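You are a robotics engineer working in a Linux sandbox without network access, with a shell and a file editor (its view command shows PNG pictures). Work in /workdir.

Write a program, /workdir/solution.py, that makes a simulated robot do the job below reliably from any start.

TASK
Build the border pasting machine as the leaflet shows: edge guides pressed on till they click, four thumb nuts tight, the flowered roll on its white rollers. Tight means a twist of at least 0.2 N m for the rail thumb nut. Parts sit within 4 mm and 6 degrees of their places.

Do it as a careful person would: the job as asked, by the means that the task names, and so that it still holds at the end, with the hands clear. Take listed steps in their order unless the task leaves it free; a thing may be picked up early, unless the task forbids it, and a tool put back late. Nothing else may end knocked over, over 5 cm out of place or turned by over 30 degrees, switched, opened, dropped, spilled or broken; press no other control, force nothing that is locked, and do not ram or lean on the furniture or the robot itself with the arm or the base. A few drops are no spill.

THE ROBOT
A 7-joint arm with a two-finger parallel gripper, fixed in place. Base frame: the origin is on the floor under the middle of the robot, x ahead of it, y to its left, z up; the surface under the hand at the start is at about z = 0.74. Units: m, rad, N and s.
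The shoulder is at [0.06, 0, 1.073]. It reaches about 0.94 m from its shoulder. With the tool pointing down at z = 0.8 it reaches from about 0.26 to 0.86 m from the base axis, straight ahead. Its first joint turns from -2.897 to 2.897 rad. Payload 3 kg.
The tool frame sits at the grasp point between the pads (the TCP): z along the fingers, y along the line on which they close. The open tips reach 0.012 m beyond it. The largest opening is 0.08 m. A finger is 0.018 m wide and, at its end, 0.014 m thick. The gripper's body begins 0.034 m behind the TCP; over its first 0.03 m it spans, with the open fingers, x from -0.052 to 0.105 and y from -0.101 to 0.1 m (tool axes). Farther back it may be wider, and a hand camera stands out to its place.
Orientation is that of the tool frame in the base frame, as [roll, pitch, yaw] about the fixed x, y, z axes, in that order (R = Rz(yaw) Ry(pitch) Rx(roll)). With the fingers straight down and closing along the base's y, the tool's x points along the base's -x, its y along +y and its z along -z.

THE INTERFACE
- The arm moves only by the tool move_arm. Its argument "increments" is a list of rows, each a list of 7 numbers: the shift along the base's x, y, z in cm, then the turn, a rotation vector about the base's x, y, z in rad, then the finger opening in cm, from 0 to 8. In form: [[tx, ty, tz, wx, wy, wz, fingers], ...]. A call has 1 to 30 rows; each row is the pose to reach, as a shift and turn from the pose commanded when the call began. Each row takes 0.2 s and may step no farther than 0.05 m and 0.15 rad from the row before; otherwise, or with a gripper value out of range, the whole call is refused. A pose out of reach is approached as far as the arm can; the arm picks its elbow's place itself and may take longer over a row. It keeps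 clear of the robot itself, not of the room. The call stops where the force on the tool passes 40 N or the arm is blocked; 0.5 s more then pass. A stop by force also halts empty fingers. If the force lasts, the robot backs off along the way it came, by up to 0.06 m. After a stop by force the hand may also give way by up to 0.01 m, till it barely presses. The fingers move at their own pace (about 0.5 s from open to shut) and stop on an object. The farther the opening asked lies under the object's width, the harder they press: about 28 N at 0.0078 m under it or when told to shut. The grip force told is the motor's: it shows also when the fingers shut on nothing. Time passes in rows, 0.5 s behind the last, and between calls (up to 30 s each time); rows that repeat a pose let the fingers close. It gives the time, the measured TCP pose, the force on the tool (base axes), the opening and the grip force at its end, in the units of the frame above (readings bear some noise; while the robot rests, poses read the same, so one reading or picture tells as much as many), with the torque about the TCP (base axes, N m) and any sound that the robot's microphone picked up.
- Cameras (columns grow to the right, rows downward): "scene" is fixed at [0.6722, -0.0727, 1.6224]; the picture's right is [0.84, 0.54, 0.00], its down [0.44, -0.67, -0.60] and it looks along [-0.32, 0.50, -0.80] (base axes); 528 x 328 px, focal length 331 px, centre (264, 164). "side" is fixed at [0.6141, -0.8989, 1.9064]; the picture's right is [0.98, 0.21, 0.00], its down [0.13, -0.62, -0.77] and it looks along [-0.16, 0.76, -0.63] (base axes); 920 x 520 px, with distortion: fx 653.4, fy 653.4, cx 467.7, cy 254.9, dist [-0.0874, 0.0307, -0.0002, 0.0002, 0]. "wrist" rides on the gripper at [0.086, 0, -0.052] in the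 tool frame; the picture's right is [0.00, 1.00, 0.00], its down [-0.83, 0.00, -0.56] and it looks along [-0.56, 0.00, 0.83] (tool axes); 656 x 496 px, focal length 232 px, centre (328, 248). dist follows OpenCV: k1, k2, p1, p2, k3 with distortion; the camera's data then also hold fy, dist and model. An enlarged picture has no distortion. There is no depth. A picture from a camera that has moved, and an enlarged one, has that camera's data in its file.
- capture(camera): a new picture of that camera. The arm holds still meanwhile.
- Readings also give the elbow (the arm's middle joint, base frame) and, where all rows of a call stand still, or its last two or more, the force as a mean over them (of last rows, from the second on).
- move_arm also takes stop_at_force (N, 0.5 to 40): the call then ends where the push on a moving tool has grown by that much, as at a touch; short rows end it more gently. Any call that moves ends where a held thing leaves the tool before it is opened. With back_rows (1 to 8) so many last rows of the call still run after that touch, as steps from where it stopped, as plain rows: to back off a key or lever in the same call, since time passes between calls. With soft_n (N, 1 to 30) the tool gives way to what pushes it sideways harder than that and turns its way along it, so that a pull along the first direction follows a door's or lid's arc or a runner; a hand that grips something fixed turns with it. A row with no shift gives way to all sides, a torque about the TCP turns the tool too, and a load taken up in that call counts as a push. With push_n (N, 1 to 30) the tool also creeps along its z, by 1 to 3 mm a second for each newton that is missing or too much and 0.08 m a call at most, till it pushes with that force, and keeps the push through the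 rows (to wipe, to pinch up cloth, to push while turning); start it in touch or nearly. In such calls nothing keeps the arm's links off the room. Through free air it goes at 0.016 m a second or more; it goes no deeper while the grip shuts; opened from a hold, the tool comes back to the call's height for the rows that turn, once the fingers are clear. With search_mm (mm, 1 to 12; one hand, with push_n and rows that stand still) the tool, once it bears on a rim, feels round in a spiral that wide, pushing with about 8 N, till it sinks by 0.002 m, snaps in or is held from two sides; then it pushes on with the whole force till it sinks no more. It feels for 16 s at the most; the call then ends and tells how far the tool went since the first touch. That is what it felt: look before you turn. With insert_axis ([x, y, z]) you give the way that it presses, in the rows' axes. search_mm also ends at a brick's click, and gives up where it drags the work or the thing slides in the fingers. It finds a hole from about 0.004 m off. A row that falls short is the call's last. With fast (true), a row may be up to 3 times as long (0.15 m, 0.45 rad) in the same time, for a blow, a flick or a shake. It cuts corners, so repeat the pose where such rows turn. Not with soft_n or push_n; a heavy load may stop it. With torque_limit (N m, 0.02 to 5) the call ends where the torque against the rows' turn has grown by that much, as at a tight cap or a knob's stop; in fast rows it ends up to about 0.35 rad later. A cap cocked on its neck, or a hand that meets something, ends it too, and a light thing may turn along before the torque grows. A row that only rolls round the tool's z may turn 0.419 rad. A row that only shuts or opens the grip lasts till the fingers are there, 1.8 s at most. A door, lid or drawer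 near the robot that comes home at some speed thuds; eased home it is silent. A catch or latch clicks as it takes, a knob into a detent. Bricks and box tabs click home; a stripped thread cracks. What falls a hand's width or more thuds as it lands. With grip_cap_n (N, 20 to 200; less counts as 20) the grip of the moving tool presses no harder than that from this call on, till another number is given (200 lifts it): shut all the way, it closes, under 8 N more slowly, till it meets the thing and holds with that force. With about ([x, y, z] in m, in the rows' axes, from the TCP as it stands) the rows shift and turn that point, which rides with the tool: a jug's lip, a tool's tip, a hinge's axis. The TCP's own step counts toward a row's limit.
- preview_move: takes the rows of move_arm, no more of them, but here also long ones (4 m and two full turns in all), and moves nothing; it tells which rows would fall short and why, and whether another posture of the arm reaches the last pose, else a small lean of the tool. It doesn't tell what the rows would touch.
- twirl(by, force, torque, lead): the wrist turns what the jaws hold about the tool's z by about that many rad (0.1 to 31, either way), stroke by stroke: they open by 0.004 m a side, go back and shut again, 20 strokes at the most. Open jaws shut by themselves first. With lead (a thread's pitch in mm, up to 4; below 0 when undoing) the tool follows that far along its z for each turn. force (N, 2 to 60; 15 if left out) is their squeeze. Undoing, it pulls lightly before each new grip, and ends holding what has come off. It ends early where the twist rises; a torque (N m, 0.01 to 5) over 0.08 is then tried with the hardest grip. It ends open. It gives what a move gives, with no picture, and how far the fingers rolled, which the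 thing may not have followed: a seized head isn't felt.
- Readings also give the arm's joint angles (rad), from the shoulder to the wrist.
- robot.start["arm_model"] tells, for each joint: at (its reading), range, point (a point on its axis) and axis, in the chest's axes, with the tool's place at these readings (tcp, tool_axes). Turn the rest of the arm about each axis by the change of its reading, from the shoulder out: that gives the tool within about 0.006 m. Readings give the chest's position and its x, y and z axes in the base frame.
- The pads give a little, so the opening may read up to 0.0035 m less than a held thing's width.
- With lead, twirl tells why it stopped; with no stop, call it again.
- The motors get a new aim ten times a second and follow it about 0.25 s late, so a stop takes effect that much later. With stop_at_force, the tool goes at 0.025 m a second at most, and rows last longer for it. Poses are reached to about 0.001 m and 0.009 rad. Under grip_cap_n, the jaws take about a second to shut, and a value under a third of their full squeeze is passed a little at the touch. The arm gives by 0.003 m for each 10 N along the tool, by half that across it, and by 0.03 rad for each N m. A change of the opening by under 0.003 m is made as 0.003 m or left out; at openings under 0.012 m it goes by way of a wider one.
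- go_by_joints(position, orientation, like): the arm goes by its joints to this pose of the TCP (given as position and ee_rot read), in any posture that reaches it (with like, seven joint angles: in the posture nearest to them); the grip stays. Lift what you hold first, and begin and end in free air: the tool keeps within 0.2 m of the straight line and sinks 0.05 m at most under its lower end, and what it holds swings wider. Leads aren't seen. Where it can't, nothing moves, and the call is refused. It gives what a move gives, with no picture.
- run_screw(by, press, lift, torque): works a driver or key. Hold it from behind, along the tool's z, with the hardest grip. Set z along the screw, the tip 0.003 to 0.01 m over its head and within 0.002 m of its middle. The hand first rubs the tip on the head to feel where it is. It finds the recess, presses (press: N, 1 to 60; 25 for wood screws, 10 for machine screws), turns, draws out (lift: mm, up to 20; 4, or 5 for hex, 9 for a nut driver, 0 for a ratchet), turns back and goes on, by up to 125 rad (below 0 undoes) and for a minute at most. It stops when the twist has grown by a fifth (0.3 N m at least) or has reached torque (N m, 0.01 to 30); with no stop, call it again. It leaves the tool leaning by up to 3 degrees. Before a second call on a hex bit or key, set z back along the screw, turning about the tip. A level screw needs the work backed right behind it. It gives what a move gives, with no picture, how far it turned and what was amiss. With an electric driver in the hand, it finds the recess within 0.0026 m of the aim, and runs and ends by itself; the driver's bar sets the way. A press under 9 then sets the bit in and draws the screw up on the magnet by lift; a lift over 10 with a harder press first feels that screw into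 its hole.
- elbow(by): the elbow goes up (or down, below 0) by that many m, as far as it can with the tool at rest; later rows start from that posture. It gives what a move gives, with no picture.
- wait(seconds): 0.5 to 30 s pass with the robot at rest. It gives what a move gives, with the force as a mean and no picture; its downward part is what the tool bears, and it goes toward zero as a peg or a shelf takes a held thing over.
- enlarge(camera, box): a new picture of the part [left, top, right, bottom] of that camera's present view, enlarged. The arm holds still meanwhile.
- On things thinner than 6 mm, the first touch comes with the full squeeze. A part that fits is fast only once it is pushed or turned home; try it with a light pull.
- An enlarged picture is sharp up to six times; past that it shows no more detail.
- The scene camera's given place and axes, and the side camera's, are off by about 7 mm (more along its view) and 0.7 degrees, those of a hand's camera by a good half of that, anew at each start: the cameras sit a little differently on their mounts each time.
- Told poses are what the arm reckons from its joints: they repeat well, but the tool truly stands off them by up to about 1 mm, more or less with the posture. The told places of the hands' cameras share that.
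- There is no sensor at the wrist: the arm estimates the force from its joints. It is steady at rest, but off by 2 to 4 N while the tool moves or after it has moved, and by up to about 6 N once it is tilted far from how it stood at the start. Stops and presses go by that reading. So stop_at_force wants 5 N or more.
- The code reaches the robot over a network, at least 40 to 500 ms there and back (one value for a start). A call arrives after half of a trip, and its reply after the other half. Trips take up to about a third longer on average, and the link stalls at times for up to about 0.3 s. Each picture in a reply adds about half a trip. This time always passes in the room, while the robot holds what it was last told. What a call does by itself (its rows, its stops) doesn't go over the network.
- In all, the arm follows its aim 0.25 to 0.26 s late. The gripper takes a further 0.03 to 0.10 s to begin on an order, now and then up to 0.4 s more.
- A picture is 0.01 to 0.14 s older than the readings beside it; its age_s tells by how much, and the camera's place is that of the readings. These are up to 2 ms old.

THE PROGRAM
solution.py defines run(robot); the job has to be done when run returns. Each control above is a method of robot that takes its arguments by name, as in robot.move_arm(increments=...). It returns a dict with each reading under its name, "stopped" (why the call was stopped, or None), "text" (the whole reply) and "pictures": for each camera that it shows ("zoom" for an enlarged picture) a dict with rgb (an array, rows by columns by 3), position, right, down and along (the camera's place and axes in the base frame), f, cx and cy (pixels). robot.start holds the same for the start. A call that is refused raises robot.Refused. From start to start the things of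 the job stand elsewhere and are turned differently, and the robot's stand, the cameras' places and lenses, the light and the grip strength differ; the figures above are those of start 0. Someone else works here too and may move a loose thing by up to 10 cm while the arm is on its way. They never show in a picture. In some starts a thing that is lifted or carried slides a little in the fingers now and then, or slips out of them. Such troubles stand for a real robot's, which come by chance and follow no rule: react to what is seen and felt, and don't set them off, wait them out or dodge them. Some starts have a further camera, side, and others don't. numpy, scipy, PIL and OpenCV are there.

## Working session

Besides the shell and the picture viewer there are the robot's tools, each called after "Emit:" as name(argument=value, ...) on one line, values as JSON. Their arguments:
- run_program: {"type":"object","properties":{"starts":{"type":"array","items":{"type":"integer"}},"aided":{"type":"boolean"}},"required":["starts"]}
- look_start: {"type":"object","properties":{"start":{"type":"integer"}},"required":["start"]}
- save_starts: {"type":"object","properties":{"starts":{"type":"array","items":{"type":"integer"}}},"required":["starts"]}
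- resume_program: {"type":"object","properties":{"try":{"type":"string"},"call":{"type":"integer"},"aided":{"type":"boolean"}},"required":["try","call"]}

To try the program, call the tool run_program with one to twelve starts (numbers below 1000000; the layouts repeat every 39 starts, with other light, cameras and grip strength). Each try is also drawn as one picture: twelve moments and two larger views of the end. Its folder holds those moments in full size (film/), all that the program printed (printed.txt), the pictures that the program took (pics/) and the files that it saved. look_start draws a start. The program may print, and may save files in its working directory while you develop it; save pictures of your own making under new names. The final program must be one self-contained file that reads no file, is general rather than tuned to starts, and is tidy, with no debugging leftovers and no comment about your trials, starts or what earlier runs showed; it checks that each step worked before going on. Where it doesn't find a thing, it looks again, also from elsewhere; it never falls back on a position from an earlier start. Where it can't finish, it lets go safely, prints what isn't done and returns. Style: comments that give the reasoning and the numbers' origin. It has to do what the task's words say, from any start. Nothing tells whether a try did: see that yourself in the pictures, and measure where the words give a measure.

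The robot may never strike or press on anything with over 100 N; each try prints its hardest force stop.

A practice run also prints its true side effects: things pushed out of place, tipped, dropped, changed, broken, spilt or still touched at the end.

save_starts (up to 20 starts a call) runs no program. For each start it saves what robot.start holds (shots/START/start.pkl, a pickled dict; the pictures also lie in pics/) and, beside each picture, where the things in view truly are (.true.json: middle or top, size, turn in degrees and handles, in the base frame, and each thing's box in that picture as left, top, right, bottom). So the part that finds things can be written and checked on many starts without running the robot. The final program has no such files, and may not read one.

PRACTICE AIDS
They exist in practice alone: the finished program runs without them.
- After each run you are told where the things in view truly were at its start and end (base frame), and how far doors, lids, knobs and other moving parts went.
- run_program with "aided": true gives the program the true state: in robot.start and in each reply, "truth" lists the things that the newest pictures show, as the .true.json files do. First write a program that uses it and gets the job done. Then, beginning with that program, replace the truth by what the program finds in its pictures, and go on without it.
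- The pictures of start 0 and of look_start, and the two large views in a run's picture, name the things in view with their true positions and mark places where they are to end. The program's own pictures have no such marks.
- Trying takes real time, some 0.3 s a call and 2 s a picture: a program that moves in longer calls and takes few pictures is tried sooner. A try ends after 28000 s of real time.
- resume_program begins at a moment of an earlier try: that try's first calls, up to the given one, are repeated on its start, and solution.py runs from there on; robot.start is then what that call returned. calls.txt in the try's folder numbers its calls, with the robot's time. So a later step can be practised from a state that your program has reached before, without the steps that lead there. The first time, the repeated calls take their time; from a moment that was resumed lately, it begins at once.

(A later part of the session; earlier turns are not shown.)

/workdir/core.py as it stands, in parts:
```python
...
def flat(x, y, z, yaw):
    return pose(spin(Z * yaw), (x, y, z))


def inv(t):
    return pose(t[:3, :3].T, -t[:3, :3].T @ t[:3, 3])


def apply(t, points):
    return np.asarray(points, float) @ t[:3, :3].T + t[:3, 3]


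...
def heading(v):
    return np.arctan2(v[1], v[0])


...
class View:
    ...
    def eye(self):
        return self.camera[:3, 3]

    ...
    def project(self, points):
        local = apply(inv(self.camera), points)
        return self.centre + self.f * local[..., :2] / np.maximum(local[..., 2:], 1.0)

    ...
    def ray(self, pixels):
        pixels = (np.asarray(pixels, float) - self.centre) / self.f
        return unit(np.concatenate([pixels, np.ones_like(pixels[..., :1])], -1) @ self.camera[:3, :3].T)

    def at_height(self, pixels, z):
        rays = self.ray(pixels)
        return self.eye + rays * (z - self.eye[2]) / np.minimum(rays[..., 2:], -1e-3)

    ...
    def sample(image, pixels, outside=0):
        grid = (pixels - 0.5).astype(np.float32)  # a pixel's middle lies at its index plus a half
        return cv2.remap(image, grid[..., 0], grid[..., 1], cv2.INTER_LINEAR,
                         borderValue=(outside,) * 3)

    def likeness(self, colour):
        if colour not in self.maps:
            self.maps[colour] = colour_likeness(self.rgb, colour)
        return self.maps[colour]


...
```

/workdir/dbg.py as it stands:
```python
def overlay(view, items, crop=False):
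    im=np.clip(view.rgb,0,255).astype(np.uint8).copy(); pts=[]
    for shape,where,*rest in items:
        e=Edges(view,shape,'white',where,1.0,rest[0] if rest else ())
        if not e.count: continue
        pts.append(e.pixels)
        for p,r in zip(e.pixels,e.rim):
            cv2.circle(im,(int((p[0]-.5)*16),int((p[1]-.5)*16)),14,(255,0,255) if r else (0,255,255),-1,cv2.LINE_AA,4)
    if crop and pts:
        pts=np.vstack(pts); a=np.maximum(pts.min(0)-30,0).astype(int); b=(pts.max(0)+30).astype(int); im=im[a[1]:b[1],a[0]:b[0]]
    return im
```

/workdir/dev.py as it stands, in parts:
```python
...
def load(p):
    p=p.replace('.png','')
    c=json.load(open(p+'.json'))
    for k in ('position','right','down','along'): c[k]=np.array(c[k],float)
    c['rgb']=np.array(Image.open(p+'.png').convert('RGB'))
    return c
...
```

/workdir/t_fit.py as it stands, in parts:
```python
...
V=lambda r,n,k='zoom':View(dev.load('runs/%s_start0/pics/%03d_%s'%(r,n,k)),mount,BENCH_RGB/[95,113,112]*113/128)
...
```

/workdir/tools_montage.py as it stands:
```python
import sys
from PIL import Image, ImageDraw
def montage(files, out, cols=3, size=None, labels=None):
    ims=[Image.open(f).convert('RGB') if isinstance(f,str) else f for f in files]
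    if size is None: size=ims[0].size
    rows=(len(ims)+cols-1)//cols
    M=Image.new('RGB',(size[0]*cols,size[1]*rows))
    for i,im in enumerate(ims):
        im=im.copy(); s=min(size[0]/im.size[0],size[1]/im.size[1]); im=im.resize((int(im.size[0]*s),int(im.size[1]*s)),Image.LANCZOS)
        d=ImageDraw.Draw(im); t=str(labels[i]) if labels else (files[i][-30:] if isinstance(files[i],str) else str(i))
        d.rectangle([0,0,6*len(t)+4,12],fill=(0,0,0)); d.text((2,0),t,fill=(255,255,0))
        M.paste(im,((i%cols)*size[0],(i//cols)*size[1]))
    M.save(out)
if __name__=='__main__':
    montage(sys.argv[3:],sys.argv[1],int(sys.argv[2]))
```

View /workdir/v/a1.png

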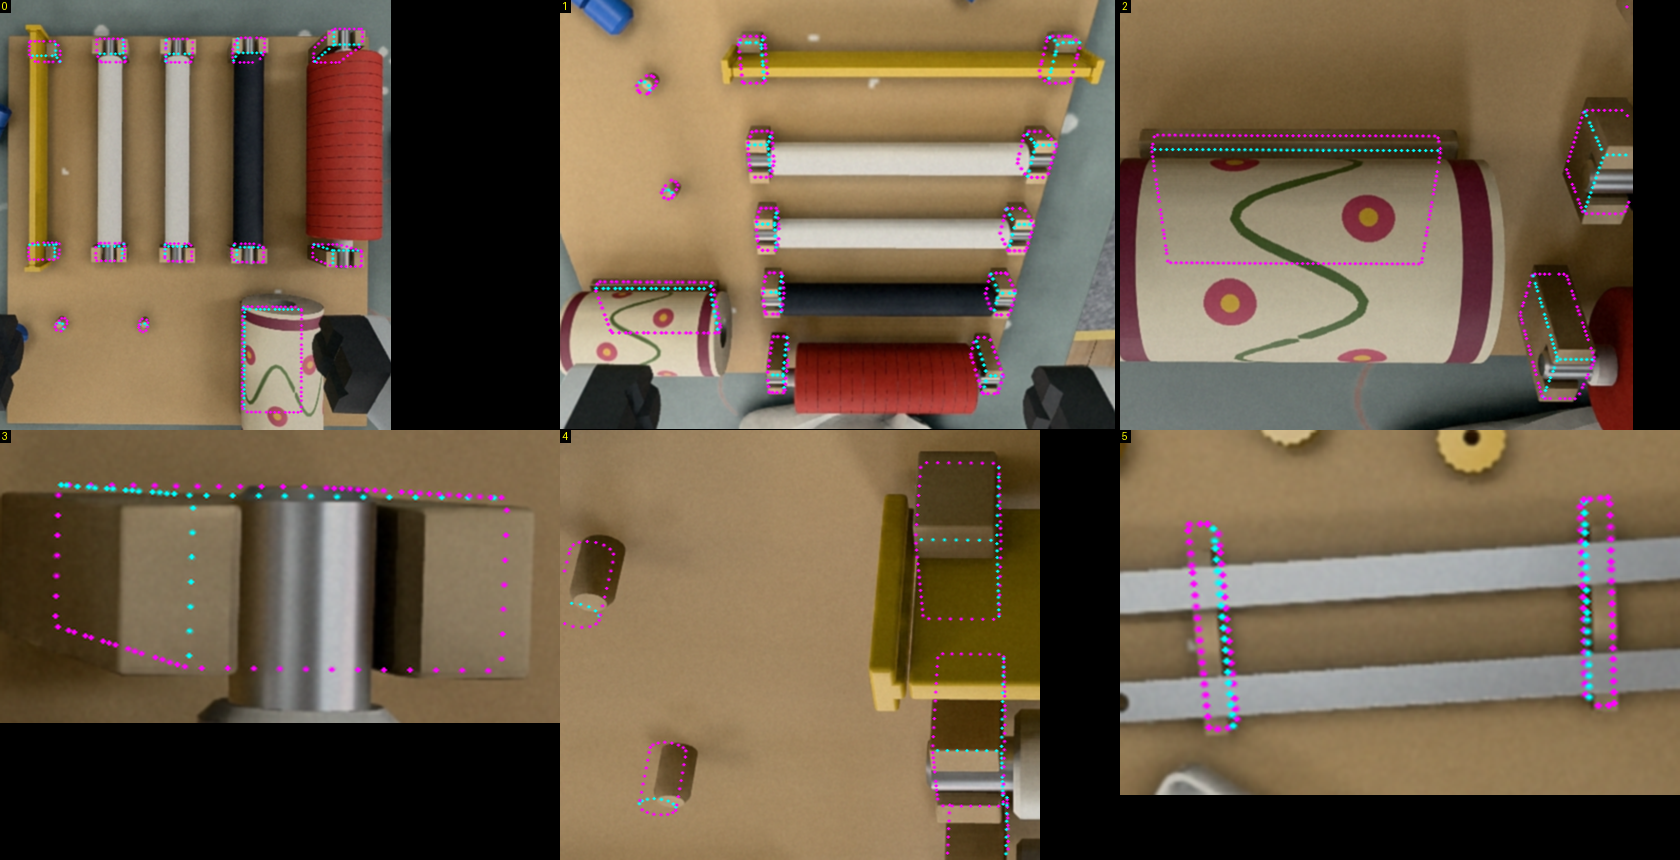

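View /workdir/v/a2.png

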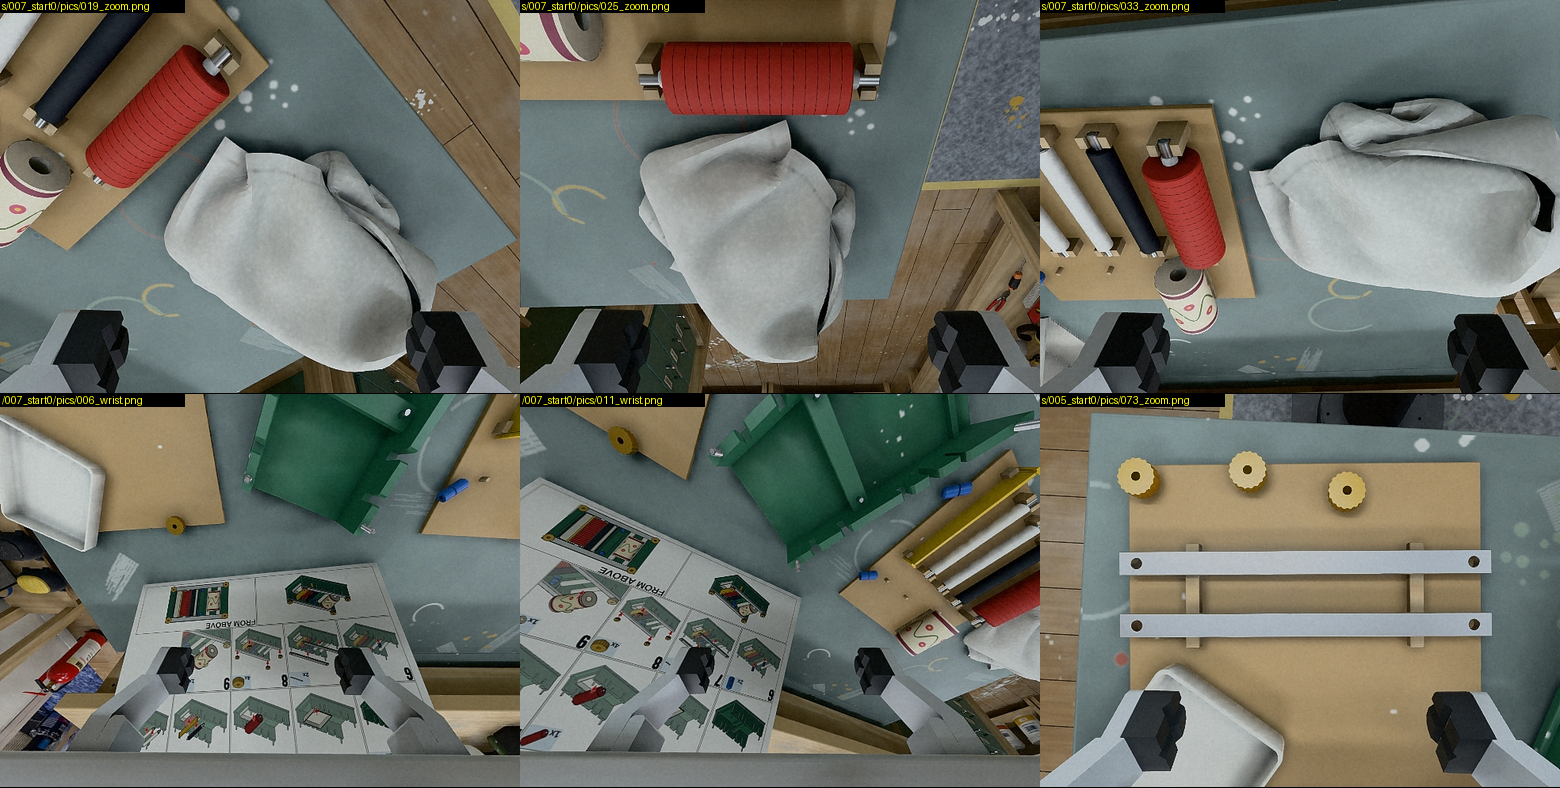

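```bash
cd /workdir && cat > t_cloth.py <<'E'
from t_fit import *
Bs=np.load('boards0.npy'); RB=flat(*Bs[0][:2,3],740,heading(Bs[0][:3,0]))
def tri(obs):
    A=np.zeros((3,3)); b=np.zeros(3)
    for v,p in obs:
        d=v.ray(p); M=np.eye(3)-np.outer(d,d); A+=M; b+=M@v.eye
    return np.linalg.solve(A,b)
vs=[V('007',19),V('007',25),V('007',33)]
P=tri(zip(vs,[(285,174),(335.6,152.6),(266,217)])); print('corner',apply(inv(RB),P).round(1))
# dense plane sweep stereo on cloth
allv=vs+[V('007',53,'wrist'),V('005',37,'wrist'),V('005',44,'wrist')]
xs=np.arange(-400,-100,4.); ys=np.arange(-180,100,4.); G=np.stack(np.meshgrid(xs,ys),-1)
H=np.zeros(G.shape[:2])
for z in np.arange(2,160,3.):
    W=apply(RB,np.concatenate([G,np.full(G.shape[:2]+(1,),z)],-1)); ok=np.ones(H.shape,bool)
    for v in allv:
        l=v.sample(np.maximum(v.likeness('bench'),np.maximum(v.likeness('red'),v.likeness('tan')))*(v.rgb[...,1]<140),v.project(W),0); ok&=l<.5
    H[ok]=z
np.set_printoptions(linewidth=250)
print(xs[40::2].astype(int)); 
for i in range(0,len(ys),4): print(int(ys[i]),H[i,40::2].astype(int))
a,b=V('007',6,'wrist'),V('007',11,'wrist'); k=656/520
print(a.at_height(np.array([[146,579-394],[377,563-394]])*k,740), b.at_height(np.array([[538-520,478-394],[800-520,597-394]])*k,740))
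E
python t_cloth.py; grep -h -i -o "{'name': '[^']*\(short\|leaflet\|board\|instr\)[^}]*}" runs/00*/printed.txt | head -5; ls runs/007_start0; grep -l -i "shorts" shots/*/pics/*.json | wc -l
```

```text
corner [-150.4  -72.7    3.5]
[-240 -232 -224 -216 -208 -200 -192 -184 -176 -168 -160 -152 -144 -136 -128 -120 -112 -104]
-180 [0 0 0 0 0 0 0 0 0 0 0 0 0 0 0 0 0 0]
-164 [0 0 0 0 0 0 0 0 0 0 0 0 0 0 0 0 0 0]
-148 [0 0 0 0 0 0 0 0 0 0 0 0 0 0 0 0 0 0]
-132 [35 35 35  0  0  0  0  0  0  0  0  0  0  0  0  0  0  0]
-116 [74 77 68 62 65 68 65 62  0  0  0  0  0  0  0  0  0  0]
-100 [134 137 122 110 110 110 110 107  92  71   0   0   0   0   0   0   0   0]
-84 [134 137 158 158 155 116 128 149 116 107 155 128 146 137 137   0   0   0]
-68 [125 128 128 128 131 104 137 143 137 140 143 146 152 152 152 155 155 134]
-52 [116 143 119 143 140 131 137 134 134 131 131 140 140 131   0 137 137 134]
-36 [134 110 110 110 113 107 113 119 122 122 122 122 107   0 119 119 116 134]
-20 [101 101 101 101 125  98  95 110 104 104  62  95  98  98   0  98  95 134]
-4 [ 92  92  92  92 116 107  92  86 110  74  59   0  80  83   0   0  95 122]
12 [158  83  83  59  68  53  62  68 101  56   0   0  62  62   0   0   0   0]
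28 [ 56  53 158  47  53  47  38  47  38 158   0   0   0   0   0   0   0   0]
44 [155 158 158 158 158  32  26 158 158 158   0   0   0   0   0   0   0   0]
60 [158 158 158 158 158 158 158 155   0   8   0   0   0   0   0   0   0   0]
76 [  0 137 143 149 155 158 158   0   0   0 158   0   0   0   8  14   0   0]
92 [134 140 146 149 155 158 158 158 158   0   0   0   0   0   8   0  26   0]
[[686.96276014 428.8057124  740.        ]
 [369.1367012  700.65966676 740.        ]] [[706.59458554 430.99029731 740.        ]
 [373.05821103 694.48595229 740.        ]]
{'name': 'pasting machine leaflet', 'centre': [0.593, 0.638, 0.873], 'size': [0.42, 0.193, 0.265], 'yaw': -39.0, 'tilt': 0, 'foot_top_z': [0.74, 1.005]}
{'name': 'white work shorts', 'centre': [-0.126, 0.894, 0.773], 'corners': [[0.019, 0.864, 0.743], [-0.161, 1.007, 0.741], [-0.244, 0.881, 0.774], [-0.047, 0.762, 0.742]], 'top_z': 0.855, 'own_corners': [[-0.165, 0.869, 0.741], [-0.067, 0.784, 0.741], [0.006, 0.858, 0.746], [-0.081, 0.981, 0.742]], 'lies_open': 0.18, 'neck': [-0.058, 0.855, 0.741]}
{'name': 'parts board', 'centre': [0.107, 0.699, 0.76], 'size': [0.26, 0.28, 0.04], 'yaw': -48.0, 'tilt': 0, 'foot_top_z': [0.74, 0.78]}
{'name': 'parts board', 'centre': [0.505, 0.279, 0.748], 'size': [0.26, 0.28, 0.016], 'yaw': -42.0, 'tilt': 0, 'foot_top_z': [0.74, 0.756]}
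{'name': 'parts board', 'centre': [0.505, 0.279, 0.748], 'size': [0.26, 0.28, 0.016], 'yaw': -42.0, 'tilt': 0, 'foot_top_z': [0.74, 0.756]}
calls.txt
film
film.png
pics
printed.txt
solution.py
0
```

```bash
cd /workdir && python - <<'E'
import pickle,numpy as np
for s in range(0,39,3):
    d=pickle.load(open(f'shots/{s}/start.pkl','rb')); print(s,d['chest position'],d['position'],d['ee_rot'],np.round(d['joint angles'],2).tolist(), d['arm_model']['point'][0])
E
sed -n 1,12p runs/007_start0/calls.txt | cut -c1-200; tail -12 runs/007_start0/printed.txt | cut -c1-700
```

```text
0 [0.0001, 0.0001, 1.0731] [0.1223, 0.4864, 1.0742] [-3.142, 0.0, -3.14] [1.33, -0.17, 0.11, 2.26, 0.02, 1.06, 1.43] [0.06, 0.0, 0.0]
3 [-0.0, 0.0001, 1.073] [0.2242, 0.4903, 1.0255] [-3.14, 0.0, -3.14] [1.25, -0.04, 0.0, 2.24, -0.0, 0.94, 1.25] [0.06, 0.0, 0.0]
6 [0.0, 0.0001, 1.073] [0.1695, 0.4101, 1.0962] [-3.141, -0.001, -3.14] [1.29, -0.39, 0.02, 2.42, 0.01, 1.12, 1.3] [0.06, 0.0, 0.0]
9 [0.0001, -0.0001, 1.073] [0.4366, 0.1287, 1.0816] [3.142, 0.0, -3.142] [0.29, -0.47, 0.03, 2.52, 0.02, 1.09, 0.32] [0.06, 0.0, 0.0]
12 [-0.0001, 0.0, 1.073] [0.4166, 0.0315, 1.0603] [3.141, -0.002, 3.14] [0.08, -0.58, 0.01, 2.66, 0.0, 1.06, 0.09] [0.06, 0.0, 0.0]
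15 [0.0001, 0.0001, 1.0731] [0.3766, -0.0158, 1.0817] [3.138, 0.0, 3.137] [0.11, -0.77, -0.15, 2.72, -0.11, 1.18, 0.05] [0.06, 0.0, 0.0]
18 [0.0, -0.0, 1.0731] [0.4133, 0.0948, 1.0726] [-3.14, 0.0, -3.14] [0.26, -0.57, 0.01, 2.62, 0.0, 1.09, 0.26] [0.06, 0.0, 0.0]
21 [0.0002, 0.0, 1.0731] [0.4249, 0.2348, 1.0739] [3.141, 0.0, -3.141] [0.57, -0.35, 0.0, 2.43, 0.0, 1.06, 0.57] [0.06, 0.0, 0.0]
24 [-0.0001, 0.0, 1.0729] [0.1796, 0.3976, 1.0528] [-3.141, 0.0, -3.14] [1.28, -0.38, 0.0, 2.52, 0.0, 1.0, 1.28] [0.06, 0.0, 0.0]
27 [0.0001, -0.0, 1.073] [0.3812, -0.0761, 1.0563] [-3.141, -0.002, 3.141] [-0.18, -0.68, -0.05, 2.74, -0.04, 1.09, -0.2] [0.06, 0.0, 0.0]
30 [0.0001, -0.0001, 1.0731] [0.3992, 0.3924, 1.0047] [-3.141, 0.0, 3.141] [0.85, -0.0, 0.0, 2.26, 0.0, 0.89, 0.86] [0.06, 0.0, 0.0]
33 [-0.0, -0.0001, 1.0729] [0.4858, 0.0691, 1.0048] [-3.141, -0.002, -3.14] [0.14, -0.26, 0.02, 2.54, 0.01, 0.86, 0.15] [0.06, 0.0, 0.0]
36 [0.0, 0.0, 1.073] [0.4942, 0.0888, 1.0517] [3.141, 0.0, -3.142] [0.2, -0.29, 0.0, 2.44, 0.0, 0.99, 0.2] [0.06, 0.0, 0.0]
1 0.8 s move_arm
2 3.2 s move_arm
3 4.3 s move_arm
4 5.4 s wait
5 5.5 s capture
6 6.3 s move_arm
7 8.1 s move_arm
8 8.9 s move_arm
9 10.0 s wait
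10 10.1 s capture
11 10.9 s move_arm
12 14.1 s move_arm
{'name': 'pasting machine leaflet', 'centre': [0.593, 0.638, 0.873], 'size': [0.42, 0.193, 0.265], 'yaw': -39.0, 'tilt': 0, 'foot_top_z': [0.74, 1.005]}
{'name': 'white work shorts', 'centre': [-0.126, 0.894, 0.773], 'corners': [[0.019, 0.864, 0.743], [-0.161, 1.007, 0.741], [-0.244, 0.881, 0.774], [-0.047, 0.762, 0.742]], 'top_z': 0.855, 'own_corners': [[-0.165, 0.869, 0.741], [-0.067, 0.784, 0.741], [0.006, 0.858, 0.746], [-0.081, 0.981, 0.742]], 'lies_open': 0.18, 'neck': [-0.058, 0.855, 0.741]}
{'name': 'parts board', 'centre': [0.107, 0.699, 0.76], 'size': [0.26, 0.28, 0.04], 'yaw': -48.0, 'tilt': 0, 'foot_top_z': [0.74, 0.78]}
{'stopped': None, 'text': 'would fall short: row 2 (row 2: the arm is stretched; short by 0.305 m and 0.0 rad; no clear posture reaches the last pose from here)', 'would fall short': 'row 2 (row 2: the arm is stretched; short by 0.305 m and 0.0 rad; no clear posture reaches the last pose from here)', 'truth': [{'name': 'pasting machine frame', 'centre': [0.293, 0.471, 0.789], 'size': [0.256, 0.16, 0.099], 'yaw': -155.0, 'tilt': 0, 'foot_top_z': [0.74, 0.839]}, {'name': 'ribbed paste roller', 'centre': [0.001, 0.736, 0.776], 'size': [0.043, 0.043, 0.152], 'yaw': -48.0, 'tilt': 90, 'foot_top_z': [0.754, 0.797]}, {'name': 'press roller', 'centre': [0.039, 0.692, 0.764], 'size': [0.02, 0.02, 0.1
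{'stopped': None, 'text': 'would fall short: row 3 (row 3: joint 7 at its end (1 is at the shoulder); short by 0.0 m and 1.501 rad; another posture of the arm reaches the last pose)', 'would fall short': 'row 3 (row 3: joint 7 at its end (1 is at the shoulder); short by 0.0 m and 1.501 rad; another posture of the arm reaches the last pose)', 'truth': [{'name': 'pasting machine frame', 'centre': [0.293, 0.471, 0.789], 'size': [0.256, 0.16, 0.099], 'yaw': -155.0, 'tilt': 0, 'foot_top_z': [0.74, 0.839]}, {'name': 'ribbed paste roller', 'centre': [0.001, 0.736, 0.776], 'size': [0.043, 0.043, 0.152], 'yaw': -48.0, 'tilt': 90, 'foot_top_z': [0.754, 0.797]}, {'name': 'press roller', 'centre': [0.03
{'stopped': None, 'text': 'every row is in reach', 'every row is in reach': '', 'truth': [{'name': 'pasting machine frame', 'centre': [0.293, 0.471, 0.789], 'size': [0.256, 0.16, 0.099], 'yaw': -155.0, 'tilt': 0, 'foot_top_z': [0.74, 0.839]}, {'name': 'ribbed paste roller', 'centre': [0.001, 0.736, 0.776], 'size': [0.043, 0.043, 0.152], 'yaw': -48.0, 'tilt': 90, 'foot_top_z': [0.754, 0.797]}, {'name': 'press roller', 'centre': [0.039, 0.692, 0.764], 'size': [0.02, 0.02, 0.152], 'yaw': -48.0, 'tilt': 90, 'foot_top_z': [0.754, 0.774]}, {'name': 'idler roller', 'centre': [0.071, 0.657, 0.762], 'size': [0.016, 0.016, 0.152], 'yaw': -48.0, 'tilt': 90, 'foot_top_z': [0.754, 0.77]}, {'name': 'idler
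{'stopped': None, 'time': 67.4, 'position': [0.6387, 0.2346, 0.8653], 'ee_rot': [3.141, 0.366, -1.348], 'contact_force': [0.5, -1.3, 1.3], 'moment': [0.1, 0.07, -0.04], 'gripper_width': 0.0, 'finger_force': 20.4, 'joint angles': [0.185, 0.508, 0.145, 1.946, 0.461, 0.712, -1.838], 'elbow': [0.279, 0.0531, 1.309], "joints allow a turn about the tool's z of": [4.189, -2.618], 'chest position': [0.0001, 0.0001, 1.0731], 'chest axes': [[1.0, 0.0, 0.0], [0.0, 1.0, 0.0], [0.0, 0.0, 1.0]], 'pictures': {}}
```

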